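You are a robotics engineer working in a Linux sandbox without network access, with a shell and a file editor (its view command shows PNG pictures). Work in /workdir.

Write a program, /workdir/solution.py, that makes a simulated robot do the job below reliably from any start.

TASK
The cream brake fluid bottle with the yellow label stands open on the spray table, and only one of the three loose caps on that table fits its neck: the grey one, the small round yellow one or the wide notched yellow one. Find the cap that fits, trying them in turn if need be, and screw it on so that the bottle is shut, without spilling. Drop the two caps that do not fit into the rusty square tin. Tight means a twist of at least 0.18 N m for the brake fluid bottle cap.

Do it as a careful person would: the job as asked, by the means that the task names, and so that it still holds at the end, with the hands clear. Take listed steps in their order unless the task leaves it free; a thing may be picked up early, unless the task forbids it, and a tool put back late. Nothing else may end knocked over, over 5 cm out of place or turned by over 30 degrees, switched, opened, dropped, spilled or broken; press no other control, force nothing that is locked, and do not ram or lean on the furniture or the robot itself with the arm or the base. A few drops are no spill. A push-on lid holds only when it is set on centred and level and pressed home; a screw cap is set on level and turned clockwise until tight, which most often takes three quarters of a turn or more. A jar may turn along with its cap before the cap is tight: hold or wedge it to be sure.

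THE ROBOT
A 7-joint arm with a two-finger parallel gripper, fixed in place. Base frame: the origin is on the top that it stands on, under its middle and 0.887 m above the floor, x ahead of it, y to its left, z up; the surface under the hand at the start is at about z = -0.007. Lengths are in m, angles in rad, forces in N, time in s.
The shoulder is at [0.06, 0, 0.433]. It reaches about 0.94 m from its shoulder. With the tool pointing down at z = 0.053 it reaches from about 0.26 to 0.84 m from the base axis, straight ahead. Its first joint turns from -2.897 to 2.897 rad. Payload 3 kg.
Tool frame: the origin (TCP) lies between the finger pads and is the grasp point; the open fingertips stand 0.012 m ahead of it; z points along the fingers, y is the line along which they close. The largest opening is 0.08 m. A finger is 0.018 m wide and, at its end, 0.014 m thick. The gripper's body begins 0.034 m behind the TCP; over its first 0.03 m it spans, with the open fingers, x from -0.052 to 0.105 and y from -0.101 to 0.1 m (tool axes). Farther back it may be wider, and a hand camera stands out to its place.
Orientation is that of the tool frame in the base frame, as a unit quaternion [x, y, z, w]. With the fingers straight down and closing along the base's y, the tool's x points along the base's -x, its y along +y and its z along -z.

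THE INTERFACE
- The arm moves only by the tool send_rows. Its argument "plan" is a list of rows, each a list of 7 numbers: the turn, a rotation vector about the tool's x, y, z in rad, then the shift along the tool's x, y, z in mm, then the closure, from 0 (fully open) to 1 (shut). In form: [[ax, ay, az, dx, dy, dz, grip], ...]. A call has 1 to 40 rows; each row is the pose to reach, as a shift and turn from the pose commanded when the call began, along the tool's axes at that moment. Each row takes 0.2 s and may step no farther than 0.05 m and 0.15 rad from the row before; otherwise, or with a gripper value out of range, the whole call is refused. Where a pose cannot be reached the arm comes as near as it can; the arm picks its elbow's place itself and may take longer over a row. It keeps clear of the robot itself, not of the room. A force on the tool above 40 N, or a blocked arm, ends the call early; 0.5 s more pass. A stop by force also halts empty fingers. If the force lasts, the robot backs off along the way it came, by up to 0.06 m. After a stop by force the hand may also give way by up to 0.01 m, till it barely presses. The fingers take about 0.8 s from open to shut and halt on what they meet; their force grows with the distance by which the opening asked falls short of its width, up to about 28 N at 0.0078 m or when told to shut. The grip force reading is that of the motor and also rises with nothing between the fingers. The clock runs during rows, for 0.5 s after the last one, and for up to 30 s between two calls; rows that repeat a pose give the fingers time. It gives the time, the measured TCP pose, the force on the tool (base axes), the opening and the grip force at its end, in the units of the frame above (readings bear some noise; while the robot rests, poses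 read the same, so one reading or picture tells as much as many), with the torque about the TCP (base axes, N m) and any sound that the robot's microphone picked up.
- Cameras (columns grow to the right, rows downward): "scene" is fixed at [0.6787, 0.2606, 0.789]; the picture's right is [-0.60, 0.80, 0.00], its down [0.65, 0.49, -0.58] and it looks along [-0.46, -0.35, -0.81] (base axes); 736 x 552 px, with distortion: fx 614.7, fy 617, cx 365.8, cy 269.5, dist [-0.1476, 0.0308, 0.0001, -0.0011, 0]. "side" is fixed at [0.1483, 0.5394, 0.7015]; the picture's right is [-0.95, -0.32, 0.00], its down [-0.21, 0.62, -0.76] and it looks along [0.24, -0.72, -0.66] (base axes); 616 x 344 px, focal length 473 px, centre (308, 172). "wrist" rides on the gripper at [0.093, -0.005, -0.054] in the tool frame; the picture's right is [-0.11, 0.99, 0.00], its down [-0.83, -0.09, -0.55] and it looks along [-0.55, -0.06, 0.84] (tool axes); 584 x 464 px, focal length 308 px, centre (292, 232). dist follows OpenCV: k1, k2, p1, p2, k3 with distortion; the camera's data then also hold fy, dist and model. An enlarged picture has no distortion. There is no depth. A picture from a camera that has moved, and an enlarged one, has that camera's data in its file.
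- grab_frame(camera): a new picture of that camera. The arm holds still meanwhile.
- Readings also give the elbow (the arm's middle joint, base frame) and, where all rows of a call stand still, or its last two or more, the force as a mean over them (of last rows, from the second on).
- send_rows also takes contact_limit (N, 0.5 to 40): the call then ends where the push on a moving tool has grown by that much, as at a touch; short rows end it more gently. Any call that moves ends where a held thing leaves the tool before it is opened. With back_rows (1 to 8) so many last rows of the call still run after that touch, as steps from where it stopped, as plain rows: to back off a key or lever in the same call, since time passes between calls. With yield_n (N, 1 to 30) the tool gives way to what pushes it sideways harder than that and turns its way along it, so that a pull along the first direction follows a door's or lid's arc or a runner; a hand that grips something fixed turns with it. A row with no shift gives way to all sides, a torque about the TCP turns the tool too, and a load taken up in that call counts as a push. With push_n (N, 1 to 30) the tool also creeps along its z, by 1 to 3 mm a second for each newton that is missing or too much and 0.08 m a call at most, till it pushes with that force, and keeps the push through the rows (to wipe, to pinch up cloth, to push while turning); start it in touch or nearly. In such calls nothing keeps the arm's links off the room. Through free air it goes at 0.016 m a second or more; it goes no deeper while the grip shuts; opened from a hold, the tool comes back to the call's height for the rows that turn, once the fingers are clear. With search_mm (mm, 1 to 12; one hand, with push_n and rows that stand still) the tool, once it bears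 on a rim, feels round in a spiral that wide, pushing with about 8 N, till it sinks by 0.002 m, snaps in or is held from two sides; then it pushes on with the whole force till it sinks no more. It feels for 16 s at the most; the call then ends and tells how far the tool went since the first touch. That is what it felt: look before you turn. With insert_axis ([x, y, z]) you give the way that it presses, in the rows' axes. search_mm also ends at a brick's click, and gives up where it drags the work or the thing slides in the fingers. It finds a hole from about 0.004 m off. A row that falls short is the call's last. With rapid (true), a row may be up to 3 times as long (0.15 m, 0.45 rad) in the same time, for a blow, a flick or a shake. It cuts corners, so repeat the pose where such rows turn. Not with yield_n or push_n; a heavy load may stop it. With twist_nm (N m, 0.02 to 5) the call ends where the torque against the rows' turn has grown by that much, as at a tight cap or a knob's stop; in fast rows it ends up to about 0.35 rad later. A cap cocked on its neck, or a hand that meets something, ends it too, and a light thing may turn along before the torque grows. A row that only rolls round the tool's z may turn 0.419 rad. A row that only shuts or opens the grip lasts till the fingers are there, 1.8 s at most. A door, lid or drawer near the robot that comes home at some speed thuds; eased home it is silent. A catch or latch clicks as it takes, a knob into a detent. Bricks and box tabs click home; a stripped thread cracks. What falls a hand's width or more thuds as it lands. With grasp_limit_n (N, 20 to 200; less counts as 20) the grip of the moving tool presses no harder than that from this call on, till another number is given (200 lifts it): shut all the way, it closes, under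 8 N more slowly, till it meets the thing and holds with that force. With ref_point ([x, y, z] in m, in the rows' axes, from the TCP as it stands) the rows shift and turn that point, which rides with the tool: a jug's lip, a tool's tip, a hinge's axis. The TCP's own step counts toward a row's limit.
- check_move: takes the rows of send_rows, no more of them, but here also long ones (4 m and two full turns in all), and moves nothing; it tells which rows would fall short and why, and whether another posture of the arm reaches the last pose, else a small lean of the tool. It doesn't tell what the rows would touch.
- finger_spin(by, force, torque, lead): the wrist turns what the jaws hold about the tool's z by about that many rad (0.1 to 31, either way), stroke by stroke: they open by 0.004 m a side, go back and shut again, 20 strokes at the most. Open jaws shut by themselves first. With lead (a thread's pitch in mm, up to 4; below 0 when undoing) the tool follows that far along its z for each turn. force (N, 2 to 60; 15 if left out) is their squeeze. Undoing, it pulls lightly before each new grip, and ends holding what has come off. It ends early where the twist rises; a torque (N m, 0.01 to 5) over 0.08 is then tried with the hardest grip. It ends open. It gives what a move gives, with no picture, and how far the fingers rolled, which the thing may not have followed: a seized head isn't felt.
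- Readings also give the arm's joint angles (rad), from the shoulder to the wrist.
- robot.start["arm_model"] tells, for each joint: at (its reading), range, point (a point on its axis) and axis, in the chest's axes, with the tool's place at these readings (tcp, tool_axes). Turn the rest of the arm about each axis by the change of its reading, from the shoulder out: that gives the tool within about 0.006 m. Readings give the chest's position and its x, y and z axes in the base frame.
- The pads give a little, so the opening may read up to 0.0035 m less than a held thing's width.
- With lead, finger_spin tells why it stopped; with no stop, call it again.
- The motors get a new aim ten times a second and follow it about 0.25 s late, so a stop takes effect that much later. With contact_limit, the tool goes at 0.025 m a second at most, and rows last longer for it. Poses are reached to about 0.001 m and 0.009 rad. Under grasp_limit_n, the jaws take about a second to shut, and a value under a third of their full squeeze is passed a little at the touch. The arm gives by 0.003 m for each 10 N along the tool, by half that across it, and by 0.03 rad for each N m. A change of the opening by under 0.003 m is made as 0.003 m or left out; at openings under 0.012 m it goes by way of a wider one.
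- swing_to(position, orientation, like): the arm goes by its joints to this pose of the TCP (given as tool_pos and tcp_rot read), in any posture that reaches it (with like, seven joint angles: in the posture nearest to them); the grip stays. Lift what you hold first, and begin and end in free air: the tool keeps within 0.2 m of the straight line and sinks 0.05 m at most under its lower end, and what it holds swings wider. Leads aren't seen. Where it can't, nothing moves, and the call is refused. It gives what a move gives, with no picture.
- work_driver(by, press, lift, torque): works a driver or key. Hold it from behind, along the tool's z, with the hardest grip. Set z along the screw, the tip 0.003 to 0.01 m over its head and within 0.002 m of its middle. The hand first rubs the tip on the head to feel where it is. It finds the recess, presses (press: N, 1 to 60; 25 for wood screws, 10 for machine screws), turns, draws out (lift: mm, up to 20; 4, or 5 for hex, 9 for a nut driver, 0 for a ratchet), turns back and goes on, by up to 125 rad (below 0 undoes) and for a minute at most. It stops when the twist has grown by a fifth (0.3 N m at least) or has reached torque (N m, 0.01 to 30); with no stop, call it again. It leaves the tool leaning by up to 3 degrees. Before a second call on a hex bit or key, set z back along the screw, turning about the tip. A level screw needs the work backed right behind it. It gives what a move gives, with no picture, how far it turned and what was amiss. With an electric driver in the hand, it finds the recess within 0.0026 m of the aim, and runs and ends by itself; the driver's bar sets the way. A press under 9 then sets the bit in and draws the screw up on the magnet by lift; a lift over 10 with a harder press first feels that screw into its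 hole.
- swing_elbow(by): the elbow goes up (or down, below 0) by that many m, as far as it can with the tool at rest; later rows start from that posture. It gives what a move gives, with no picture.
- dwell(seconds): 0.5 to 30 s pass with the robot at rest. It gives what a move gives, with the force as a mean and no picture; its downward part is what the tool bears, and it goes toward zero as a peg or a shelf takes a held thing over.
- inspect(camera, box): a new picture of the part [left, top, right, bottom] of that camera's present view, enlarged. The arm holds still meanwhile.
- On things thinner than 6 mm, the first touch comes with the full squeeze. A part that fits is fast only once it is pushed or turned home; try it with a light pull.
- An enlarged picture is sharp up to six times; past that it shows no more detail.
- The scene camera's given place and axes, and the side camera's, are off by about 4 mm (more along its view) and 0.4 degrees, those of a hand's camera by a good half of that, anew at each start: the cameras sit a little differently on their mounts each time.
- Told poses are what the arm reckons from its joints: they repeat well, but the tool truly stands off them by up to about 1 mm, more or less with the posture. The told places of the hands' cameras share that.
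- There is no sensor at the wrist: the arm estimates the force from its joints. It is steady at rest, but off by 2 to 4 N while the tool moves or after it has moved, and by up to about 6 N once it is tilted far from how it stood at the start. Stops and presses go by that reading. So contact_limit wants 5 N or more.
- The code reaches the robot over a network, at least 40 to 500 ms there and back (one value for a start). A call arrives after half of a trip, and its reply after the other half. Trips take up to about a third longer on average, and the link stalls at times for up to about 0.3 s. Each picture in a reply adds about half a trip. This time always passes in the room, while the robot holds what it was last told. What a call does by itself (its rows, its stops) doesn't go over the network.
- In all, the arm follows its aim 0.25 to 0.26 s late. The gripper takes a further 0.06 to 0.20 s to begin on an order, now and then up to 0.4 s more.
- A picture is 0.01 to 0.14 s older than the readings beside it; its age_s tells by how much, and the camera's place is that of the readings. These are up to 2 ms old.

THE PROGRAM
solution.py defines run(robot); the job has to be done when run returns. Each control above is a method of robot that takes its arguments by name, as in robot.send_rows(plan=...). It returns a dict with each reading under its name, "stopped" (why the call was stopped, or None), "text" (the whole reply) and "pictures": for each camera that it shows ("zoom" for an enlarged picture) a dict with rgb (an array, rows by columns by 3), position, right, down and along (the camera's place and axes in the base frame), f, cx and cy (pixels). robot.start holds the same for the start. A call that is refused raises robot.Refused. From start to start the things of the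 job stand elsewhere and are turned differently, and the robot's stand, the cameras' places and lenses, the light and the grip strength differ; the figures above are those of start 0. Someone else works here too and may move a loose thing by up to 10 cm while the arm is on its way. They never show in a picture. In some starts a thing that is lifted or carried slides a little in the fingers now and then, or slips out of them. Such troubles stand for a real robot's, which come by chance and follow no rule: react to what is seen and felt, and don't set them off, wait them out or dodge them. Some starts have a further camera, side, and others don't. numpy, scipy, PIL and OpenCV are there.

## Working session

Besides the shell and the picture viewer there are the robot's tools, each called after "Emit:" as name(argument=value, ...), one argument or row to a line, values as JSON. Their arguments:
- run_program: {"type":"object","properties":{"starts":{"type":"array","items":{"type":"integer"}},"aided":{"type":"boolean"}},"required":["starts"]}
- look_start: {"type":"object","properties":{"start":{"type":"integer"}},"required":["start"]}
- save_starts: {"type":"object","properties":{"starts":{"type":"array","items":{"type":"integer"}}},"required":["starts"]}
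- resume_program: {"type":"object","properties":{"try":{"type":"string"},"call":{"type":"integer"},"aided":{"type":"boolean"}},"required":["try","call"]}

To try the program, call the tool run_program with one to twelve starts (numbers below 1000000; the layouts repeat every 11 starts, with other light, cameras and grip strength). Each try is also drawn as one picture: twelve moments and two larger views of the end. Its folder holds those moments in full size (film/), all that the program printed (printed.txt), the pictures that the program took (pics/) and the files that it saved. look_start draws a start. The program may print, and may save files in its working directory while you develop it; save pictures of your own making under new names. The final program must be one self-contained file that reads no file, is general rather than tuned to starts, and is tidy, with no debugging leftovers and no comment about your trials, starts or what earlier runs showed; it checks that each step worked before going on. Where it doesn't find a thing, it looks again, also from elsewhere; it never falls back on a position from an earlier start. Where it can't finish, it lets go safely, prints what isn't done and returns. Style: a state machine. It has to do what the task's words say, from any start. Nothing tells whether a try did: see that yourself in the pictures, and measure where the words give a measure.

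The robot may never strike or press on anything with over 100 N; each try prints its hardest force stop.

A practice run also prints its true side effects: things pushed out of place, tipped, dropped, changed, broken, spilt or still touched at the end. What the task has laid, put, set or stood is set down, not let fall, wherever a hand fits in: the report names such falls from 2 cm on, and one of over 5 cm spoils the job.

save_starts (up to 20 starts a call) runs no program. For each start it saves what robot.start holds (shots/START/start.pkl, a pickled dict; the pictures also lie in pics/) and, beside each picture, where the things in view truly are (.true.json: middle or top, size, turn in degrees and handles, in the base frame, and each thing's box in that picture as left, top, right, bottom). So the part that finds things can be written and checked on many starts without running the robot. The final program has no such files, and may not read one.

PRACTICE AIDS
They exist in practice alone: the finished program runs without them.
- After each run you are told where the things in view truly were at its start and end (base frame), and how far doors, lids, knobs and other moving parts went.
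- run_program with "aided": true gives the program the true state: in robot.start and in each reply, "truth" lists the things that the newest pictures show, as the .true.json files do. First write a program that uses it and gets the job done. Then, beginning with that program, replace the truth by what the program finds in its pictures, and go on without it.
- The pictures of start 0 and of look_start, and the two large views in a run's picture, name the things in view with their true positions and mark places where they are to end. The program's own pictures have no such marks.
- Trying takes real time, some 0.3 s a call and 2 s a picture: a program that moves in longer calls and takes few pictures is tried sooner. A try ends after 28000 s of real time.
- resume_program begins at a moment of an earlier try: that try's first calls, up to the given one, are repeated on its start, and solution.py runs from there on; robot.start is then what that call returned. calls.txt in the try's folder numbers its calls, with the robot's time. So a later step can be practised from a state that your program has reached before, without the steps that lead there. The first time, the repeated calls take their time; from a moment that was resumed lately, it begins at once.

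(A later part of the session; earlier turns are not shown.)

View /workdir/runs/038_start74/film.png

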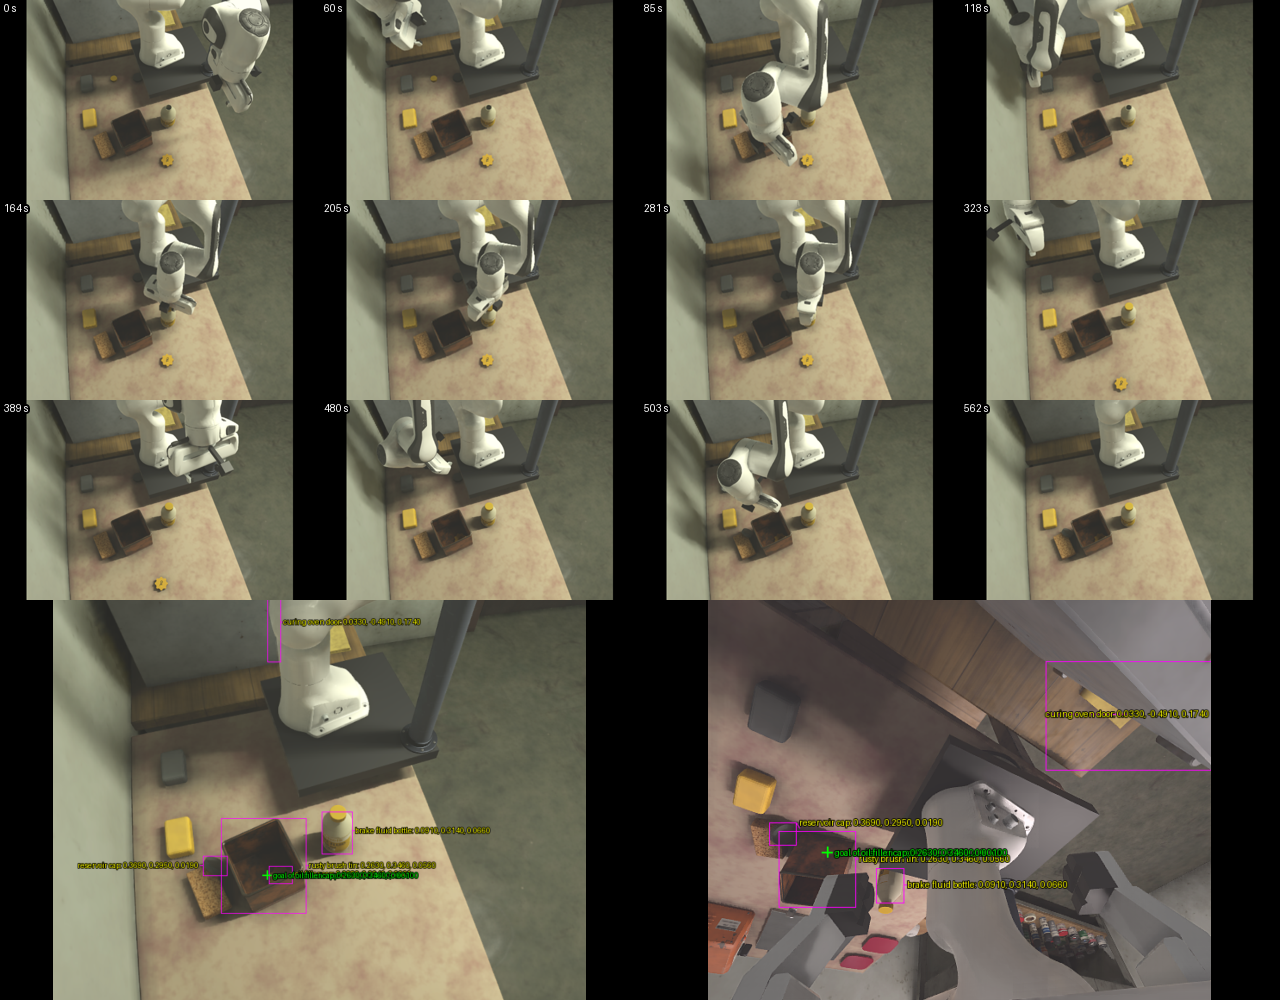

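```bash
cd /workdir && cat build && wc -l src/* && cat src/60_job.py
```

```text
#!/bin/bash
cd /workdir
if [ "$1" = final ]; then cat src/*.py | grep -vE '^\s*(log\(|\w+\.info ?=)' > solution.py
else cat src/*.py dev/spy.py dev/harness.py $@ > solution.py; fi
python3 -c "import ast;ast.parse(open('/workdir/solution.py').read())" && wc -l solution.py
   50 src/00_head.py
   84 src/10_kin.py
   67 src/11_shape.py
   56 src/15_things.py
  105 src/20_view.py
   53 src/21_room.py
  136 src/22_find.py
  202 src/30_world.py
  110 src/40_arm.py
  504 src/60_job.py
 1367 total


# ---------------------------------------------------------------- the job

TIGHT = 0.18                    # N m
RUN_PUSH, HOLD_PUSH = 16, 33    # N: pressed onto the table, the bottle does not turn along with its cap
STROKES = np.radians([180, 150, 120, 90, 60, 40])
GRIP_HEIGHT = 0.0145            # of the TCP over the foot of a cap in an upright grasp
SEATED = 0.0035                 # a cap that reaches this far down the neck is not resting on its rim
NUDGES = 0.0012 * np.array([(0, 0), (0, 0), (1, 0), (-1, 0), (0, 1), (0, -1), (2, 0), (-2, 0)])
TRIES = 12


class Job:
    """The state machine: each state is a method that returns the next one, or raises a Setback."""

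    def __init__(self, robot):
        self.arm, self.world = Arm(robot), World()
        self.todo = list(CAPS)      # the first is the one being dealt with
        self.undone = {}            # cap: why it was given up
        self.setbacks = dict.fromkeys(CAPS, 0)
        self.known = {kind: Thing(kind, np.zeros(3), *size) for kind, size in ROUGH_SIZE.items()}
        self.room_views = []
        self.alarms = []            # places that a vessel seemed to have been moved to
        self.sunk = set()           # caps that slipped by the tin and have not been seen on the table since
        self.fitting = None
        self.capped = False         # the fitting cap is on the bottle, tight or not
        self.hang = None            # the held cap's foot in the tool frame
        self.grasp = None
        self.way_out = []           # poses that lead back up to free air
        self.stroke = self.turned = 0.0

    def run(self):
        state = self.draw_in
        while state:
            try:
                state = state()
            except (Setback, self.arm.robot.Refused) as setback:
                state = None if state == self.let_go else self.note(setback)
        for kind, why in self.undone.items():
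            goal = {None: "on the bottle or in the tin", kind: "tight on the bottle"}.get(self.fitting, "in the tin")
            print(f"Not done: the {kind} is not {goal} ({why}).")
        for kind in self.sunk:
            print(f"The {kind} slipped by the tin. It is nowhere on the table, so it is taken to have fallen in.")

    def note(self, setback):
        """Count a setback against the cap in hand or next in turn, and give that cap up after too many."""
        if not self.todo:
            return self.let_go
        kind = self.todo[0]
        self.setbacks[kind] += 1
        if self.setbacks[kind] >= TRIES:
            self.undone.setdefault(kind, str(setback))
        if self.setbacks[kind] < TRIES + 4:
            return self.recover
        self.undone = {**dict.fromkeys(self.todo, str(setback)), **self.undone}
        self.todo = []
        return self.let_go

    # ------------------------------------------------------------ states

    def draw_in(self):
        """Bring the hand in without turning it, for it may start right by the wall."""
        arm = self.arm
        inside = AXIS + 0.32 * unit((arm.place - AXIS) * (1, 1, 0)) + LOOKOUT_HEIGHT * UP
        way = trace(arm.q, [(inside, arm.axes)])[:, 0]
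        free = np.logical_and.accumulate(self.world.clearance(way[1:], OPEN) > 0)
        arm.go(link_frames(way[free.sum()])[0][0, 6])
        return self.survey

    def survey(self):
        """Overlook the table from one lookout after another, till all that should stand on it is plainly seen."""
        arm, world = self.arm, self.world
        before = world.things
        views = arm.look_from_afar() if self.room_views else list(arm.first_views.values())
        for count, q in enumerate(self.lookouts(views)):
            self.travel(q)
            views.append(arm.look())
            if count == 2:
                views += arm.look_from_afar()
            if count >= 2 and {BOTTLE, TIN, *self.todo, *self.sunk} <= {*self.identify(views, 2.0), *self.off_table}:
                break
        self.room_views = self.room_views or views
        world.things = self.identify(views, 0.5)
        for kind, thing in before.items():      # what has not moved was measured better from near by
            if kind in world.things and apart(world.things[kind].foot, thing.foot) < 0.006:
                world.things[kind] = thing
        if not self.fitting:
            world.level = np.median([thing.foot[2] for thing in world.things.values()] or [0.0])
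        world.bare, world.clutter = map_table(views, world.level, world.things.values())
        self.todo = [kind for kind in self.todo if kind in world.things or kind not in self.sunk]
        self.todo += [kind for kind in CAPS if kind in world.things and kind not in [*self.todo, *self.undone]]
        self.sunk -= set(world.things)
        return self.choose if self.todo else None

    def choose(self):
        """Take up the next thing to do; with nothing left, a last survey shows whether a cap still lies about."""
        if self.hang is None:
            self.todo = [kind for kind in self.todo if kind not in self.undone]
        if not self.todo:
            return self.survey
        kind = self.todo[0]
        if kind in self.undone:
            return self.put_down
        for needed in (BOTTLE, TIN, kind):
            if needed not in [*self.world.things, *self.off_table]:
                raise Setback(f"the {needed} is not to be seen")
        if not self.fitting:
            return self.gauge
        if self.hang is None:
            return self.take_hold if kind in self.off_table else self.pick
        if kind != self.fitting:
            return self.drop
        return self.put_down if self.grasp.lean else self.seat

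    def gauge(self):
        """Measure the bottle's mouth from all round. That tells the cap that fits, and how the hand's camera sits."""
        arm, things = self.arm, self.world.things
        axes = self.go_over(BOTTLE, 0.02, STROKES)
        bottle = self.confirm(things[BOTTLE])
        views = []
        for height, part in ((0.09, 0), (0.05, 0), (0.02, 0), (0.02, 0.5), (0.02, 1), (0.05, 1), (0.09, 1)):
            arm.reach(bottle.top + height * UP, turn(-UP * part * self.stroke) @ axes)
            views.append(arm.look_closer(bottle.top))
            sure, bottle, mount = measure(views, things[BOTTLE], 0.022)
        log("gauge", "%.2f" % sure, bottle, 1000 * mount, measure.info)
        if sure < 0.55 * len(views):
            raise Setback("the bottle's mouth could not be measured")
        walls = {kind: things[kind].radius - bottle.radius for kind in self.todo if kind in things}
        fits = [kind for kind in sorted(walls, key=walls.get) if 0.002 < walls[kind] < 0.009]
        if not fits:
            raise Setback("no cap in sight is as wide as the bottle's neck")
        self.fitting, arm.mount = fits[0], mount
        self.todo.sort(key=lambda kind: kind != self.fitting)
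        things[BOTTLE] = replace(bottle, doubt_z=0.0001, doubt_size=0.0005)
        self.set_mouth(bottle.top[2])
        return self.choose

    def pick(self):
        """Take the next cap off the table; the fitting one with the hand upright, if there is room for that."""
        arm, world, kind = self.arm, self.world, self.todo[0]
        cap = world.things[kind].standing_at(world.level)
        upright = grasps(world, arm.q, cap, upright=True) if kind == self.fitting else []
        grasp = self.grasp = next(itertools.chain(upright, grasps(world, arm.q, cap)), None)
        if grasp is None:
            raise Setback(f"the hand cannot get at the {kind}")
        log("grasp", grasp.lean, grasp.offset, grasp.entry)
        self.travel(grasp.entry)
        self.watch()
        arm.jaws(grasp.opening)
        high, hover, _ = grasp.poses(cap)
        self.way_out = [high]
        arm.reach(*hover)
        self.watch()
        cap = self.confirm(cap)
        _, hover, (low, axes) = grasp.poses(cap)
        if hand_room(world, cap, low, axes, grasp.opening)[0] < -0.001:
            raise Setback(f"the {kind} lies in a tighter spot than it seemed")
        self.way_out = [hover, high]
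        if kind == self.fitting:
            cap = self.feel_table(cap if grasp.lean else self.close_in(cap))
        arm.reach(cap.foot + grasp.offset, axes, pace=0.005, contact_limit=10)
        self.close_on(cap)
        self.back_out()
        self.check_hold()
        return self.choose

    def put_down(self):
        """Set the held cap down on a roomy part of the table."""
        arm, world = self.arm, self.world
        spots = world.bare[::3]
        room = np.minimum(world.gaps(spots + 0.085 * UP) - 0.06, world.clutter_gap(spots))
        cost = 0.1 * apart(spots, arm.place) + 8 * (apart(spots, AXIS) - 0.38) ** 2 - np.minimum(room, 0.06)
        low = spots[cost.argmin()] + self.grasp.offset[2] * UP
        high = low + TRAVEL_HEIGHT * UP
        entry, axes, _ = station(world, arm.q, high, low, self.grasp.opening, "table", axes=self.grasp.axes)
        self.travel(entry)
        self.watch()
        self.way_out = [(high, axes)]
        arm.reach(low + 0.02 * UP, axes)
        arm.go(low - 0.004 * UP, axes, pace=0.002, contact_limit=6)
        self.release(self.grasp.opening)
        raise Setback("the cap had to be set down")

    def seat(self):
        """Set the fitting cap onto the neck, level and centred; where it lands on the rim, try just beside."""
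        arm, things = self.arm, self.world.things
        axes = self.go_over(BOTTLE, 0.005, STROKES)
        bottle = self.confirm(things[BOTTLE])
        for nudge in NUDGES @ axes.T[:2]:
            arm.reach(bottle.top + 0.05 * UP, axes)
            sure, bottle, _ = measure([arm.look_closer(bottle.top)], bottle, 0.005)
            if sure < 0.1:
                raise Setback("the bottle's mouth is not where it was")
            things[BOTTLE] = bottle
            if not self.sits_well():
                break
            aim = bottle.top - axes @ self.hang + nudge
            arm.reach(aim + 0.011 * UP, axes, pace=0.005)
            arm.reach(aim + 0.006 * UP, axes, pace=0.002)
            arm.go(aim - 0.014 * UP, axes, pace=0.001, contact_limit=6)
            self.sits_well()
            log("peck", "%.2f" % sure, bottle, 1000 * nudge, "at", 1000 * (arm.place + axes @ self.hang - bottle.top) @ axes)
            if (arm.place + axes @ self.hang)[2] < bottle.top[2] - SEATED:
                self.capped, self.turned = True, 0.0
                return self.screw
        self.back_out()
        return self.put_down

    def take_hold(self):
        """Grip the cap where it sits or lies on the bottle."""
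        bottle = self.world.things[BOTTLE]
        axes = self.go_over(BOTTLE, 0.005, STROKES)
        cap = self.close_in(self.cap_on(bottle))
        self.world.things[BOTTLE] = bottle.moved(cap.foot)
        self.arm.reach(cap.foot + GRIP_HEIGHT * UP, axes, pace=0.005, contact_limit=6)
        self.close_on(cap)
        self.capped, self.turned = cap.foot[2] < bottle.top[2] - SEATED, 0.0
        if self.capped:
            return self.tighten
        self.back_out()
        return self.choose

    def screw(self):
        """Run the cap down its thread for as far as any cap runs free."""
        self.press(RUN_PUSH)
        for _ in range(16):
            self.twist_cap(RUN_PUSH, np.radians(15))
        return self.tighten

    def tighten(self):
        """Turn on in small steps, pinning the bottle, till the twist is well over the tight one.

        A single reading is noisy and offset, so means are compared with those of the same steps made with open jaws.
        """
        arm = self.arm
        idle = self.regrip(idle_steps=24)
        self.press(HOLD_PUSH)
        twists = []
        for _ in range(200):
            self.twist_cap(HOLD_PUSH, 0.03)
            if arm.force[2] > 0.85 * HOLD_PUSH:
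                twists.append(arm.twist - np.mean(idle))
            if any(len(twists) >= n and np.mean(twists[-n:]) > TIGHT + 0.6 / n for n in (20, 30, 40, 60)):
                break
        else:
            raise Setback("the cap does not get tight")
        log("twists", np.round([np.mean(twists[i:i + 5]) for i in range(0, len(twists), 5)], 2), "idle %.3f %.3f" % (np.mean(idle), np.std(idle)))
        self.press(0)
        self.release(arm.opening + 0.012)
        arm.go(arm.place + 0.04 * UP, arm.upright, pace=0.005)
        arm.jaws(OPEN)
        bottle = self.world.things[BOTTLE]
        sure, cap, _ = measure([arm.look(close=True)], self.cap_on(bottle), 0.012)
        log("shut", "%.2f" % sure, cap)
        if sure < 0.1:
            raise Setback("the cap is not on the bottle")
        self.world.things[BOTTLE] = bottle.moved(cap.foot)
        self.todo.pop(0)
        self.back_out()
        return self.choose

    def drop(self):
        """Let the held cap go inside the tin's mouth."""
        arm = self.arm
        axes = self.go_over(TIN, -0.012)
        tin = self.confirm(self.world.things[TIN])
        self.way_out = [(tin.top + 0.09 * UP, axes)]
        arm.reach(tin.top + 0.05 * UP, axes)
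        arm.reach(tin.top - 0.012 * UP, axes, contact_limit=8)
        self.check_hold()
        self.release(arm.opening + 0.012)
        self.todo.pop(0)
        self.back_out()
        return self.choose

    def recover(self):
        """After a setback: free the hand, keeping a cap that it still carries, and look at the table again."""
        arm, tin = self.arm, self.world.things.get(TIN)
        arm.stay(4)
        fitting = self.todo[0] == self.fitting
        if self.hang is not None and fitting and self.capped:
            self.press(0)
            self.release(self.grasp.opening)
        elif arm.grip == 1 and (self.hang is None or arm.opening < 0.015):
            if self.hang is not None and not fitting and tin and apart(arm.place, tin.foot) < 2 * tin.radius:
                self.sunk.add(self.todo[0])
            self.release(self.grasp.opening)
        self.back_out()
        return self.survey

    def let_go(self):
        """As a last resort: lower what the hand holds till it bears on something, open, and rise."""
        arm, place = self.arm, self.arm.place
        if self.hang is not None:
            arm.go(place * (1, 1, 0) + self.world.level * UP, contact_limit=6)
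        self.release(arm.opening + 0.016)
        arm.go(np.maximum(place, (-1, -1, self.world.level + TRAVEL_HEIGHT)), contact_limit=10)
        return None

    # ------------------------------------------------------------ looking

    @property
    def off_table(self):
        """The caps in the hand and on the bottle."""
        return self.todo[:self.hang is not None] + [self.fitting] * bool(self.capped)

    def lookouts(self, views):
        """Postures ever farther to both sides, for as far as the views show the table; each setback shifts them."""
        world = self.world
        middle = np.arctan2(*(self.arm.place - AXIS)[1::-1]) + 0.25 * ((sum(self.setbacks.values()) + 1) % 3 - 1)
        bearings = middle + np.radians(36) * np.array(sorted(range(-6, 7), key=abs))
        for bearing in bearings[np.abs(bearings) < 1.95]:
            world.borders = find_borders(self.room_views + views, world.level)
            below = AXIS + 0.36 * heading(bearing) + world.level * UP
            if any(below @ normal > distance for normal, distance in world.borders):
                continue
            tones = np.array([view.at(grid(below, 0.1, 0.02))[..., RED] for view in views])
            if np.sum(tones < 0.05) > 2 * np.sum(tones > 0.05) + 40:
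                continue
            q = lookout(world, self.arm.q, bearing)
            log("lookout", np.degrees(bearing).round(), q, [(round(np.degrees(np.arctan2(n[1], n[0]))), round(float(d), 3)) for n, d in world.borders])
            if q is not None:
                yield q

    def identify(self, views, least):
        """The things of the job that the views show at least so surely; caps, which have look-alikes, need more."""
        things = {}
        for kind, like in self.known.items():
            if kind in self.off_table:
                continue
            like = replace(like, foot=AXIS + self.world.level * UP)
            sure, thing = find(views, like, 0.7)
            if kind == BOTTLE and self.fitting:
                sure_capped, capped = self.find_capped(views, like, 0.7)
                self.capped = sure_capped > sure if max(sure, sure_capped) > least else self.capped
                sure, thing = (sure_capped, capped) if self.capped else (sure, thing)
            log("found", least, len(views), kind, "%.2f" % sure, thing)
            if sure > max(least, 1.0 if kind in [*self.todo, *self.sunk] else 2.0 if kind in CAPS else 0.0):
                things[kind] = thing
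                views = [view.without([thing]) for view in views]
        return things

    def cap_on(self, bottle):
        return replace(self.known[self.fitting], foot=bottle.top - 0.008 * UP, doubt_z=0.003)

    def find_capped(self, views, bottle, reach):
        """Find the bottle by the cap that covers its mouth."""
        sure, cap = find(views, self.cap_on(bottle), reach)
        return sure, bottle.moved(cap.foot)

    def watch(self):
        """Make sure that no camera shows the bottle or the tin somewhere new."""
        things = self.world.things
        views = [self.arm.look()] + self.arm.look_from_afar()
        for vessel, seek in ((things[TIN], find), (things[BOTTLE], self.find_capped if self.capped else find)):
            sure, seen = seek(views, vessel, 0.13)
            log("watch", vessel.kind, "%.2f" % sure, "%.1f" % (1000 * apart(seen.foot, vessel.foot)))
            if sure > 0.35 and apart(np.array([vessel.foot, *self.alarms]), seen.foot).min() > 0.025:
                self.alarms.append(seen.foot)
                raise Setback(f"the {vessel.kind} has been moved")

    def confirm(self, thing):
        """Measure a thing anew from just above it."""
        sure, thing, _ = measure([self.arm.look(close=thing.kind not in CAPS)], thing, 0.012)
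        log("confirm", "%.2f" % sure, thing)
        if sure < 0.15:
            raise Setback(f"the {thing.kind} is not where it was")
        self.world.things[thing.kind] = thing
        return thing

    def close_in(self, cap):
        """Come down over the fitting cap in stages; the pictures on the way place it to a fraction of a millimetre."""
        arm, views = self.arm, []
        cap = replace(cap, doubt_z=0.006)
        for height in (0.09, 0.055, 0.03):
            arm.reach(cap.foot + height * UP, arm.upright)
            views.append(arm.look_closer(cap.foot + cap.height / 2 * UP))
            sure, cap, _ = measure(views, cap, 0.006)
            log("close_in", "%.2f" % sure, cap, measure.info)
            if sure < 0.25 * len(views):
                raise Setback(f"the {cap.kind} is not where it was")
        return replace(cap, doubt_size=0.005)

    def sits_well(self):
        """Note how far the fitting cap has slid in the upright hand; False if it is no longer held well."""
        arm = self.arm
        cap = replace(self.known[self.fitting], foot=arm.place + arm.axes @ self.hang, doubt_z=0.006)
        sure, cap, _ = measure([arm.look_closer(cap.foot + cap.height / 2 * UP)], cap, 0.008, doubt_xy=0.0001)
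        self.check_hold()
        log("inhand", "%.2f" % sure, 1000 * self.hang, 1000 * (cap.foot - arm.place) @ arm.axes)
        self.hang[2] = (cap.foot - arm.place) @ arm.axes[:, 2]
        return sure > 0.04 and self.hang[2] < GRIP_HEIGHT + 0.0055

    def set_mouth(self, height):
        bottle, level = self.world.things[BOTTLE], self.world.level
        self.world.things[BOTTLE] = self.known[BOTTLE] = replace(bottle.standing_at(level), height=height - level)

    # ------------------------------------------------------------ moving

    def travel(self, goal):
        """Swing to a posture. Where something unseen stops the arm, note the place and go back."""
        arm, world = self.arm, self.world
        if self.hang is None and arm.grip:
            arm.jaws(OPEN)
        shun = world.things.get(TIN) if self.hang is not None and self.todo[0] == self.fitting else None
        route = joint_route(world, arm.q, goal, arm.opening, shun)
        if route is None:
            raise Setback("the arm has no free way")
        for q in route:
            start = arm.q
            if not arm.swing(q):
                if self.hang is not None:
                    self.check_hold()
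                onward = link_frames(np.linspace(arm.q, q, 20)[:2])[0][:, 6]
                world.bumps.append(arm.place + 0.08 * (unit(onward[1] - onward[0]) - arm.axes[:, 2]))
                arm.swing(start)
                raise Setback("the arm was stopped on its way")

    def go_over(self, kind, down_to, strokes=(0.0,)):
        """Bring the upright hand over a vessel, such that it can come down to this height over its top and turn."""
        top = self.world.things[kind].top
        entry, axes, self.stroke = station(self.world, self.arm.q, top + 0.09 * UP, top + down_to * UP, OPEN, kind, strokes)
        self.travel(entry)
        self.watch()
        self.way_out = [(top + 0.09 * UP, None)]
        return axes

    def back_out(self):
        while self.way_out:
            self.arm.reach(*self.way_out[0])
            self.way_out.pop(0)

    def feel_table(self, cap):
        """Touch the table with the fingers beside a cap, and set the heights that the camera gave right by that."""
        arm, world, grasp = self.arm, self.world, self.grasp
        arm.reach(cap.foot + grasp.offset + 0.011 * UP, grasp.axes, pace=0.005, contact_limit=8)
        free = arm.go(cap.foot + grasp.offset - 0.018 * UP, grasp.axes, pace=0.001, contact_limit=6)
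        error = arm.place[2] - fingertip_drop(grasp.lean) - cap.foot[2]
        log("touch", free, "error %.1f" % (1000 * error), "level %.1f" % (1000 * (cap.foot[2] + error)), arm.force)
        if free or error > 0.012:
            raise Setback("the table is not where it was seen")
        arm.go(arm.place + 0.005 * UP, pace=0.005)
        arm.mount[2] -= error
        world.level, world.things[cap.kind] = cap.foot[2] + error, cap
        self.set_mouth(world.things[BOTTLE].top[2] + error)
        for kind, thing in world.things.items():
            world.things[kind] = self.known[kind] = replace(thing.standing_at(world.level), doubt_z=0.0002)
        return world.things[cap.kind]

    def close_on(self, cap):
        arm = self.arm
        arm.jaws(0)
        hang = (cap.foot - arm.place) @ arm.axes
        log("closed", arm.opening, 1000 * hang)
        if not 1.3 * cap.radius < arm.opening < 2.6 * cap.radius:
            raise Setback(f"the fingers missed the {cap.kind}")
        self.hang = hang * (1, 0, 1)
        self.world.things.pop(cap.kind, None)

    def check_hold(self):
        if not self.arm.stay() or self.arm.opening < 0.015:
            raise Setback("the cap slipped out of the fingers")

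    def release(self, opening):
        self.hang = None
        self.arm.jaws(opening)
        self.arm.stay(2)

    def press(self, force):
        for _ in range(5):
            self.arm.bear(force, self.world.things[BOTTLE].foot)

    def twist_cap(self, push, angle):
        """One clockwise step under a downward push; first a new grip, if the stroke is used up or the pads slid."""
        arm, bottle = self.arm, self.world.things[BOTTLE]
        if self.turned + angle > self.stroke or arm.place[2] < bottle.top[2]:
            self.regrip()
            self.press(push)
        arm.bear(push, bottle.foot, angle)
        self.turned += angle
        if arm.opening < 0.015 or apart(arm.place, bottle.foot) > 0.015:
            raise Setback("the hand lost its hold on the bottle's cap")

    def regrip(self, idle_steps=0):
        """Let go of the cap, turn the hand back and grip again. Gives the twists read in so many idle steps."""
        arm = self.arm
        self.press(0)
        place = np.r_[arm.place[:2], self.world.things[BOTTLE].top[2] + 0.006]
        arm.jaws(arm.opening + 0.02)
        arm.roll(-self.turned)
        idle, self.turned = [], 0.0
        if idle_steps:
            for _ in range(idle_steps + 1):
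                arm.roll(0.03)
                idle.append(arm.twist)
            arm.roll(-0.03 * len(idle))
        arm.reach(place, arm.upright, pace=0.002)
        arm.jaws(0)
        return idle[1:]


def run(robot):
    Job(robot).run()
```

```bash
cd /workdir && cat src/00_head.py src/10_kin.py src/11_shape.py src/15_things.py src/20_view.py src/21_room.py
```

```text
"""Cap the brake fluid bottle and drop the two other caps into the tin."""
import copy
import itertools
from dataclasses import dataclass, replace

import cv2
import numpy as np
from scipy import ndimage
from scipy.spatial import cKDTree
from scipy.spatial.transform import Rotation

UP = np.array([0.0, 0.0, 1.0])
CUBE = np.array(list(itertools.product((-1.0, 1.0), repeat=3)))


def unit(v):
    return v / np.maximum(np.linalg.norm(v, axis=-1, keepdims=True), 1e-12)


def dot(a, b):
    return np.sum(a * b, axis=-1)


def apart(a, b):
    """Level distance between places."""
    return np.linalg.norm((a - b)[..., :2], axis=-1)


def heading(angle):
    """Level unit vector(s) at this angle from the base's x."""
    return np.stack([np.cos(angle), np.sin(angle), np.zeros_like(angle, float)], axis=-1)


def ring(count):
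    return heading(np.arange(count) * 2 * np.pi / count)


def turn(rotvec):
    return Rotation.from_rotvec(rotvec).as_matrix()


def rotvec(matrix):
    return Rotation.from_matrix(matrix).as_rotvec()


def hand_down(camera_side, lean=0.0, lean_to=0.0):
    """Tool axes with the fingers down and the camera on the given side, then leant over."""
    upright = turn(UP * camera_side) @ np.diag([1.0, -1.0, -1.0])
    return turn(heading(lean_to + np.pi / 2) * lean) @ upright


# ---------------------------------------------------------------- the arm's kinematics and shape

AXIS = np.array([0.06, 0.0, 0.0])
SHOULDER = AXIS + 0.433 * UP
UPPER_ARM, ELBOW_OFFSET, FOREARM, WRIST_OFFSET, HAND_LENGTH = 0.316, 0.0825, 0.384, 0.088, 0.207
JOINT_LOW = np.array([-2.862, -1.728, -2.862, 0.105, -2.862, -0.576, -3.648])
JOINT_HIGH = np.array([2.862, 1.728, 2.862, 3.025, 2.862, 3.124, 2.077])
PLATE_CENTRE, PLATE_HALF = np.array([-0.021, 0.046, 0.085]), np.array([0.171, 0.174, 0.015])
POST = np.array([-0.163, 0.173, 0.1])


def link_frames(q):
    """Origins (n, 7, 3) and axes (n, 7, 3, 3) of the links; z is the joint's axis, the last is the tool."""
    q = np.atleast_2d(q)
    steps = [  # from one link to the next: offset, axes at a joint angle of zero
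        (SHOULDER, np.eye(3)),
        ((0, 0, 0), [[1, 0, 0], [0, 0, 1], [0, -1, 0]]),
        ((0, -UPPER_ARM, 0), [[1, 0, 0], [0, 0, -1], [0, 1, 0]]),
        ((ELBOW_OFFSET, 0, 0), [[1, 0, 0], [0, 0, 1], [0, -1, 0]]),
        ((-ELBOW_OFFSET, -FOREARM, 0), [[1, 0, 0], [0, 0, -1], [0, 1, 0]]),
        ((0, 0, 0), [[1, 0, 0], [0, 0, 1], [0, -1, 0]]),
        ((-WRIST_OFFSET, -HAND_LENGTH, 0), [[1, 0, 0], [0, 0, -1], [0, 1, 0]]),
    ]
    origin, axes = np.zeros((len(q), 3)), np.broadcast_to(np.eye(3), (len(q), 3, 3))
    origins, frames = [], []
    for (offset, zero), angle in zip(steps, q.T):
        origin = origin + axes @ np.asarray(offset, float)
        x, y, z = np.moveaxis(axes @ np.asarray(zero, float), -1, 0)
        cos, sin = np.cos(angle)[:, None], np.sin(angle)[:, None]
        axes = np.stack([x * cos + y * sin, y * cos - x * sin, z], axis=-1)
        origins.append(origin)
        frames.append(axes)
    return np.stack(origins, axis=1), np.stack(frames, axis=1)


def postures(place, axes, count=120):
    """All joint vectors (n, 7), sampled along the last joint's range, that put the tool at this pose."""
    def angle(a, b, axis):
        return np.arctan2(dot(np.cross(a, b), axis), dot(a, b))

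    q7 = np.tile(np.linspace(JOINT_LOW[6], JOINT_HIGH[6], count), 4)
    side = np.repeat([1.0, -1.0, 1.0, -1.0], count)
    flip = np.repeat([1.0, 1.0, -1.0, -1.0], count)
    x6 = np.outer(np.cos(q7), axes[:, 0]) - np.outer(np.sin(q7), axes[:, 1])
    z6 = np.cross(axes[:, 2], x6)
    reach = place - HAND_LENGTH * axes[:, 2] + WRIST_OFFSET * x6 - SHOULDER
    span = np.linalg.norm(reach, axis=1)
    upper, lower = np.hypot(UPPER_ARM, ELBOW_OFFSET), np.hypot(FOREARM, ELBOW_OFFSET)
    with np.errstate(invalid="ignore", divide="ignore"):
        bend = np.arccos((span ** 2 + lower ** 2 - upper ** 2) / (2 * span * lower))
        bend += np.arctan2(ELBOW_OFFSET, FOREARM)
        ahead, across = reach @ axes[:, 2], -dot(reach, x6)
        q6 = np.arctan2(across, ahead) + side * np.arccos(span * np.cos(bend) / np.hypot(ahead, across))
    z5 = np.outer(np.cos(q6), axes[:, 2]) - np.sin(q6)[:, None] * x6
    z4 = unit(np.cross(reach, z5))
    x4 = np.cross(z4, z5)
    elbow = reach - FOREARM * z5 + ELBOW_OFFSET * x4
    z3 = (UPPER_ARM * elbow - ELBOW_OFFSET * np.cross(z4, elbow)) / upper ** 2
    q1 = np.arctan2(flip * z3[:, 1], flip * z3[:, 0])
    q2 = flip * np.arccos(np.clip(z3[:, 2], -1, 1))
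    q = np.stack([q1, q2, angle(heading(q1 + np.pi / 2), z4, z3), angle(z3, z5, z4), angle(z4, z6, z5),
                  (q6 + np.pi) % (2 * np.pi) - np.pi, q7], axis=1)
    return q[np.all((q >= JOINT_LOW) & (q <= JOINT_HIGH), axis=1)]


def follow(q, place, axes, steps):
    """Postures (steps, n, 7) of least joint travel as the tool goes straight from postures q to a pose."""
    q = np.atleast_2d(q)
    path = []
    for left in range(steps, 0, -1):
        origins, frames = link_frames(q)
        aim = origins[:, 6] + (place - origins[:, 6]) / left
        aim_axes = turn(rotvec(axes @ frames[:, 6].swapaxes(1, 2)) / left) @ frames[:, 6]
        for _ in range(2):
            spin = frames[..., 2]
            jacobian = np.concatenate([np.cross(spin, origins[:, 6:] - origins), spin], axis=2)
            error = np.hstack([aim - origins[:, 6], rotvec(aim_axes @ frames[:, 6].swapaxes(1, 2))])
            gram = jacobian.swapaxes(1, 2) @ jacobian + 1e-5 * np.eye(6)
            q = q + (jacobian @ np.linalg.solve(gram, error[..., None]))[..., 0]
            origins, frames = link_frames(q)
        path.append(q)


def balls(link, radius, xs, ys, zs):
    return [(link, x, y, z, radius) for x, y, z in itertools.product(xs, ys, zs)]


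def rod(link, radius, start, end, count):
    return [(link, *centre, radius) for centre in np.linspace(start, end, count)]


def arm_shape(opening):
    """The arm and hand as balls (link, x, y, z, radius)."""
    camera = np.array([0.0925, 0.0, -0.065])
    housing = camera + 0.0075 * CUBE @ turn([0, 0.6, 0])
    pads = np.array([-1.0, 1.0]) * (opening / 2 + 0.007)
    knuckles = np.array([-1.0, 1.0]) * (opening / 2 + 0.018)
    return np.array(
        rod(0, 0.058, (0, 0, -0.19), (0, -0.02, -0.08), 4) + rod(0, 0.056, (0, -0.04, -0.04), (0, -0.075, 0), 3)
        + rod(1, 0.056, (0, 0, 0.075), (0, -0.04, 0.04), 3) + rod(1, 0.057, (0, -0.08, 0.02), (0, -0.19, 0), 4)
        + rod(2, 0.057, (0, 0, -0.1), (0.0825, 0.055, 0), 5)
        + rod(3, 0.057, (0, 0, -0.055), (-0.0825, -0.1, 0), 5)
        + rod(4, 0.055, (0, 0, -0.25), (0, 0.01, -0.21), 2) + rod(4, 0.04, (0, 0.05, -0.17), (0, 0.075, -0.13), 2)
        + balls(4, 0.026, (-0.014, 0.014), (0.09,), (-0.11, -0.08, -0.05)) + balls(4, 0.05, (0,), (0.04, 0.08), (0,))
        + rod(5, 0.048, (0, 0, 0), (-0.088, 0.01, 0), 4) + balls(5, 0.047, (-0.088,), (-0.025, 0.04), (0,))
        + balls(6, 0.047, (0,), (0,), (-0.16, -0.135))
        + balls(6, 0.018, (-0.027, 0.027), (-0.015, 0.015), (-0.12,))
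        + balls(6, 0.02, (-0.018, 0.018), (-0.05, -0.072), (-0.125,))
        + balls(6, 0.012, (0,), (0.06, 0.08, 0.095), (-0.108,))
        + balls(6, 0.025, (0,), np.linspace(-0.078, 0.078, 7), (-0.083,))
        + balls(6, 0.012, (-0.008, 0.008), np.linspace(-0.092, 0.092, 13), (-0.045,))
        + balls(6, 0.012, (-0.01, 0.01), (-0.092, 0.092), (-0.063,))
        + balls(6, 0.02, (-0.036,), (0,), (-0.063,))
        + balls(6, 0.002, (-0.051,), (-0.015, 0, 0.015), (-0.045, -0.079))
        + rod(6, 0.008, (0.035, 0, -0.09), camera, 6) + [(6, *corner, 0.006) for corner in housing]
        + balls(6, 0.011, (0,), knuckles, (-0.026,)) + balls(6, 0.01, (0,), (pads + knuckles) / 2, (-0.012,))
        + balls(6, 0.003, (-0.007, 0.007), np.r_[pads - 0.004, pads + 0.004], (-0.003, 0.009)))


def box_gap(points, centre, half, yaw=0.0):
    """Signed distance from points to an upright box."""
    over = np.abs((points - centre) @ turn(UP * yaw)) - half
    return np.linalg.norm(np.maximum(over, 0), axis=-1) + np.minimum(over.max(axis=-1), 0)


def column_gap(points, centre, radius, top):
    """Signed distance from points to an upright cylinder that reaches up to top."""
    out = np.hypot(points[..., 0] - centre[0], points[..., 1] - centre[1]) - radius
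    above = points[..., 2] - top
    return np.hypot(np.maximum(out, 0), np.maximum(above, 0)) + np.minimum(np.maximum(out, above), 0)


def stand_gap(points):
    """Distance to the robot's own plate, pedestal, base and camera post."""
    flare = np.interp(points[..., 2], (0.15, 0.25), (0.092, 0.075))
    return np.minimum.reduce([
        box_gap(points, PLATE_CENTRE, PLATE_HALF),
        column_gap(points, SHOULDER, flare, 0.25),
        box_gap(points, (0.0, 0.0, 0.12), (0.09, 0.09, 0.04)),
        column_gap(points, (0.0, 0.0), 0.11, 0.07),
        column_gap(points, POST, 0.03, 1.3)])


def ball_centres(q, shape):
    """Where the balls of a shape are (n, balls, 3) at postures q."""
    origins, frames = link_frames(q)
    link = shape[:, 0].astype(int)
    return origins[:, link] + np.einsum("nbij,bj->nbi", frames[:, link], shape[:, 1:4])



# ---------------------------------------------------------------- the things of the job

BOTTLE, TIN = "bottle", "tin"
SMALL, NOTCHED, GREY = CAPS = ("small yellow cap", "notched yellow cap", "grey cap")
ROUGH_SIZE = {TIN: (0.060, 0.125), BOTTLE: (0.0113, 0.145),      # half width and height, a first guess for the fits
              SMALL: (0.017, 0.014), NOTCHED: (0.024, 0.020), GREY: (0.026, 0.014)}
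BELLY, TIN_WALL = 2.85, 0.003                                    # a vessel's half width is that of its mouth


@dataclass
class Thing:
    kind: str
    foot: np.ndarray
    radius: float
    height: float
    yaw: float = 0.0
    doubt_z: float = 0.006          # how far a new measurement may move its foot up or down
    doubt_size: float = 0.05        # and by what share it may change its size

    @property
    def top(self):
        return self.foot + self.height * UP

    @property
    def measures(self):
        return np.r_[self.foot, self.radius, self.height, self.yaw]

    def moved(self, place):
        return replace(self, foot=np.r_[place[:2], self.foot[2]])

    def standing_at(self, level):
        return replace(self, foot=np.r_[self.foot[:2], level])

    def gap(self, points):
        if self.kind == TIN:
            return box_gap(points, self.foot, (self.radius + TIN_WALL, self.radius + TIN_WALL, self.height), self.yaw)
        if self.kind == BOTTLE:
            return np.minimum(column_gap(points, self.foot, BELLY * self.radius, self.foot[2] + 0.78 * self.height),
                              column_gap(points, self.foot, 2 * self.radius, self.top[2] + 0.003))
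        return column_gap(points, self.foot, self.radius, self.top[2])

    def hull(self, spare):
        rim = np.sqrt(2) * heading(self.yaw + np.pi * np.arange(0.25, 2, 0.5)) if self.kind == TIN else ring(16)
        tiers = ((0, BELLY), (0.68, BELLY), (1.02, 1.5)) if self.kind == BOTTLE else ((0, 1), (1, 1))
        return np.vstack([self.foot + up * self.height * UP + (wide * self.radius + spare) * rim for up, wide in tiers])

    def outline(self, eye, count):
        """Points on the thing's outline (a vessel's mouth) as seen from eye, and their level outward normals."""
        normals = spokes = ring(count)
        if self.kind == TIN:
            normals = heading(self.yaw + np.arange(count) * 4 // count * np.pi / 2)
            spokes = normals + np.tile(np.linspace(-0.75, 0.75, count // 4), 4)[:, None] * np.cross(UP, normals)
        far_side = ((eye - self.foot) @ normals.T < self.radius) | (self.kind not in CAPS)
        return self.foot[..., None, :] + self.radius * spokes + far_side[..., None] * self.height * UP, normals

# ---------------------------------------------------------------- pictures

LIGHT, RED, YELLOW = 0, 1, 2


class View:
    """A picture as log brightness, redness and yellowness; the last two hardly change in shadow.

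    The robot, which is white and grey, gives the colour balance and is then blanked out.
    """

    def __init__(self, camera, picture, tool_axes, robot_hulls, white=None, mount=None):
        """mount is the shift and turn, in the tool's axes, by which the hand's camera is known to sit off."""
        self.camera, self.on_hand = camera, camera == "wrist"
        self.holder = tool_axes if self.on_hand else np.eye(3)
        shift, spin = np.zeros((2, 3)) if mount is None else mount.reshape(2, 3) @ self.holder.T
        self.doubts = np.repeat((0.004, 0.007), 3) * (0.02 if mount is not None else 0.6 if self.on_hand else 1.0)
        self.place = np.array(picture["position"], float) + shift
        self.axes = np.array([picture["right"], picture["down"], picture["along"]], float) @ turn(spin).T
        self.focal = np.array([picture["f"], picture.get("fy") or picture["f"]], float)
        self.middle = np.array([picture["cx"], picture["cy"]], float) - 0.5
        self.lens = picture.get("dist")
        rgb = cv2.GaussianBlur(np.asarray(picture["rgb"], np.float32), (0, 0), 0.9)
        haze = 0.65 * np.minimum(np.percentile(rgb[::3, ::3], 0.1, axis=(0, 1)), 60)
        red, green, blue = np.moveaxis(np.log(np.maximum(rgb - haze.astype(np.float32), 5)), -1, 0)
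        self.tones = np.dstack([green, red - green, green - blue])
        robot = self.cover(robot_hulls)
        self.white = np.median(self.tones[robot], axis=0) * (0, 1, 1) if white is None else white
        self.tones -= self.white.astype(np.float32)
        self.tones[robot] = np.nan

    def project(self, points):
        """Pixels of points; those behind the camera or far out of its field land outside the picture."""
        x, y, depth = np.moveaxis((points - self.place) @ self.axes.T, -1, 0)
        x, y = x / np.maximum(depth, 1e-3), y / np.maximum(depth, 1e-3)
        if self.lens is not None:
            k1, k2, p1, p2, k3 = self.lens
            r2 = np.minimum(x * x + y * y, 1.2)
            gain, xy = 1 + r2 * (k1 + r2 * (k2 + r2 * k3)), np.clip(x * y, -1, 1)
            x, y = (x * gain + 2 * p1 * xy + p2 * (r2 + 2 * np.minimum(x * x, 1)),
                    y * gain + 2 * p2 * xy + p1 * (r2 + 2 * np.minimum(y * y, 1)))
        return np.stack([x, y], axis=-1) * self.focal + self.middle

    def cover(self, hulls):
        """Mask of the pixels that these convex bodies cover."""
        mask = np.zeros(self.tones.shape[:2], np.uint8)
        for hull in hulls:
            hull = hull[(hull - self.place) @ self.axes[2] > 0.01]
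            if len(hull) > 2:
                cv2.fillConvexPoly(mask, cv2.convexHull(np.round(self.project(hull)).astype(np.int32)), 1)
        return mask > 0

    def read(self, pixels, image=None):
        """Values at these pixels; NaN where the picture ends or shows the robot."""
        image = self.tones if image is None else image
        flat = pixels.reshape(-1, 2).clip(-9, 9999).astype(np.float32)
        rows = np.resize(flat, (len(flat) // 256 + 1, 256, 2))
        values = cv2.remap(image, rows, None, cv2.INTER_LINEAR, borderValue=(np.nan,) * 3)
        return values.reshape(-1, 3)[:len(flat)].reshape(*pixels.shape[:-1], 3)

    def at(self, points):
        return self.read(self.project(points))

    def without(self, things):
        """A copy in which these things are blanked out."""
        other = copy.copy(self)
        hidden = self.cover([thing.hull(0.003 if thing.kind in CAPS else 0.007) for thing in things])
        other.tones = np.where(hidden[..., None], np.float32("nan"), self.tones)
        return other


def finger_hulls(q, opening, spare):
    """Point clouds whose convex hulls cover the fingers in a picture."""
    origins, frames = link_frames(q)
    pad = (0, opening / 2 + 0.007, 0.003) + CUBE * np.add((0.0095, 0.007, 0.0105), spare)
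    root = (0, opening / 2 + 0.02, -0.03) + CUBE * np.add((0.012, 0.009, 0.006), spare)
    return [origins[0, 6] + np.vstack([pad, root]) * (1, side, 1) @ frames[0, 6].T for side in (-1, 1)]


def body_hulls(q, opening, from_hand):
    """The same for the arm and its stand."""
    shape = arm_shape(opening)
    if from_hand:
        shape = shape[shape[:, 0] < 6]
    globe = np.vstack([unit(CUBE), ring(8), np.roll(ring(8), 1, axis=1), np.roll(ring(8), 2, axis=1)])
    hulls = [centre + 1.1 * radius * globe for centre, radius in zip(ball_centres(q, shape)[0], shape[:, 4])]
    foot = np.vstack([AXIS + 0.1 * UP + 0.08 * ring(12), (-0.01, 0, 0.13) + CUBE * (0.09, 0.09, 0.03),
                      SHOULDER - 0.18 * UP + 0.06 * ring(12)])
    post = [POST + height * UP + CUBE * (0.028, 0.028, 0.05) for height in np.arange(0.05, 1.1, 0.1)]
    return hulls + post + [foot, PLATE_CENTRE + CUBE * (PLATE_HALF + 0.003)]


def grid(middle, reach, step):
    """Level square of points (rows along y, columns along x) about a middle."""
    ticks = np.arange(-round(reach / step), round(reach / step) + 1) * step
    x, y = np.meshgrid(ticks, ticks)
    return np.dstack([x, y, np.zeros_like(x)]) + middle


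def seen_mean(values, axis, least=1e-9):
    """Mean of the values that are not NaN, as if there were at least so many of them."""
    seen = np.isfinite(values)
    return np.where(seen, values, 0).sum(axis) / np.maximum(seen.sum(axis), least)



def ramp(value, zero, one):
    return np.clip((value - zero) / (one - zero), 0, 1)


def table_share(views, points, least=1.0):
    """From 0 to 1: how far the pictures show the table's own warm tone at these points."""
    tones = np.array([view.at(points) for view in views])
    red, yellow = tones[..., RED], tones[..., YELLOW]
    return seen_mean(ramp(red, 0.03, 0.07) * ramp(red, 0.45, 0.35) * ramp(yellow, 0.36, 0.28), 0, least)


def find_borders(views, level):
    """Straight lines where the warm table tops give way to grey, as (outward normal, distance).

    The first is the foot of the wall, which is pale; the feet of furniture at the sides are sought square to it.
    """
    step, near = 0.01, 0.2
    blurred = [cv2.blur(view.tones, (3, 3)) for view in views]
    out, along = np.meshgrid(np.arange(near, 1.0, step), np.arange(-1.0, 1.0, step), indexing="ij")

    def longest(angle, wall):
        points = out[..., None] * heading(angle) + along[..., None] * heading(angle + np.pi / 2) + level * UP
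        tones = np.array([view.read(view.project(points), image) for view, image in zip(views, blurred)])
        inner, outer = tones[:, :-3], tones[:, 3:]
        beyond = np.roll(outer, -4, axis=1)
        edge = (ramp((inner - outer) @ contrast(GREY), 0.04, 0.12) * ramp(outer[..., RED], 0.11, 0.06)
                * ramp(inner[..., YELLOW], 0.45, 0.25) * ramp(outer[..., YELLOW], 0.22, 0.14))
        edge *= ramp((beyond - inner)[..., LIGHT], -0.45, -0.05) if wall else ramp(beyond[..., RED], 0.11, 0.06)
        distances = out[:-3, 0] + 1.5 * step
        lengths = ndimage.uniform_filter1d(seen_mean(edge, 0).sum(axis=1) * step, 3) * ramp(distances, 1.0, 0.6)
        best = np.argmax(lengths * (distances > (0.4 if wall else 0.24)))
        return lengths[best], angle, distances[best]

    _, angle, _ = max(longest(a, True) for a in np.radians(np.arange(0, 360, 2.0)))
    length, angle, distance = max(longest(angle + a, True) for a in np.radians(np.arange(-1.5, 2, 0.5)))
    find_borders.info=length
    if length < 0.2:
        return []
    ends = [longest(angle + quarter, False) for quarter in (np.pi / 2, -np.pi / 2)]
    find_borders.info=length,ends
    return [(heading(angle), distance)] + [(heading(a), d) for length, a, d in ends if length > 0.17]


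def map_table(views, level, things):
    """The points of the table that are bare, and those that bear something other than the things of the job."""
    points = grid(AXIS + level * UP, 0.7, 0.005)
    views = [view.without(things) for view in views if view.on_hand]
    seen = np.any([np.isfinite(view.at(points + 0.025 * UP)[..., LIGHT]) for view in views], axis=0)
    odd = ndimage.median_filter(seen & (table_share(views, points + 0.025 * UP) < 0.4), 3)
    odd = ndimage.binary_opening(odd, np.ones((4, 4)))
    return points[seen & ~odd], points[odd]
```

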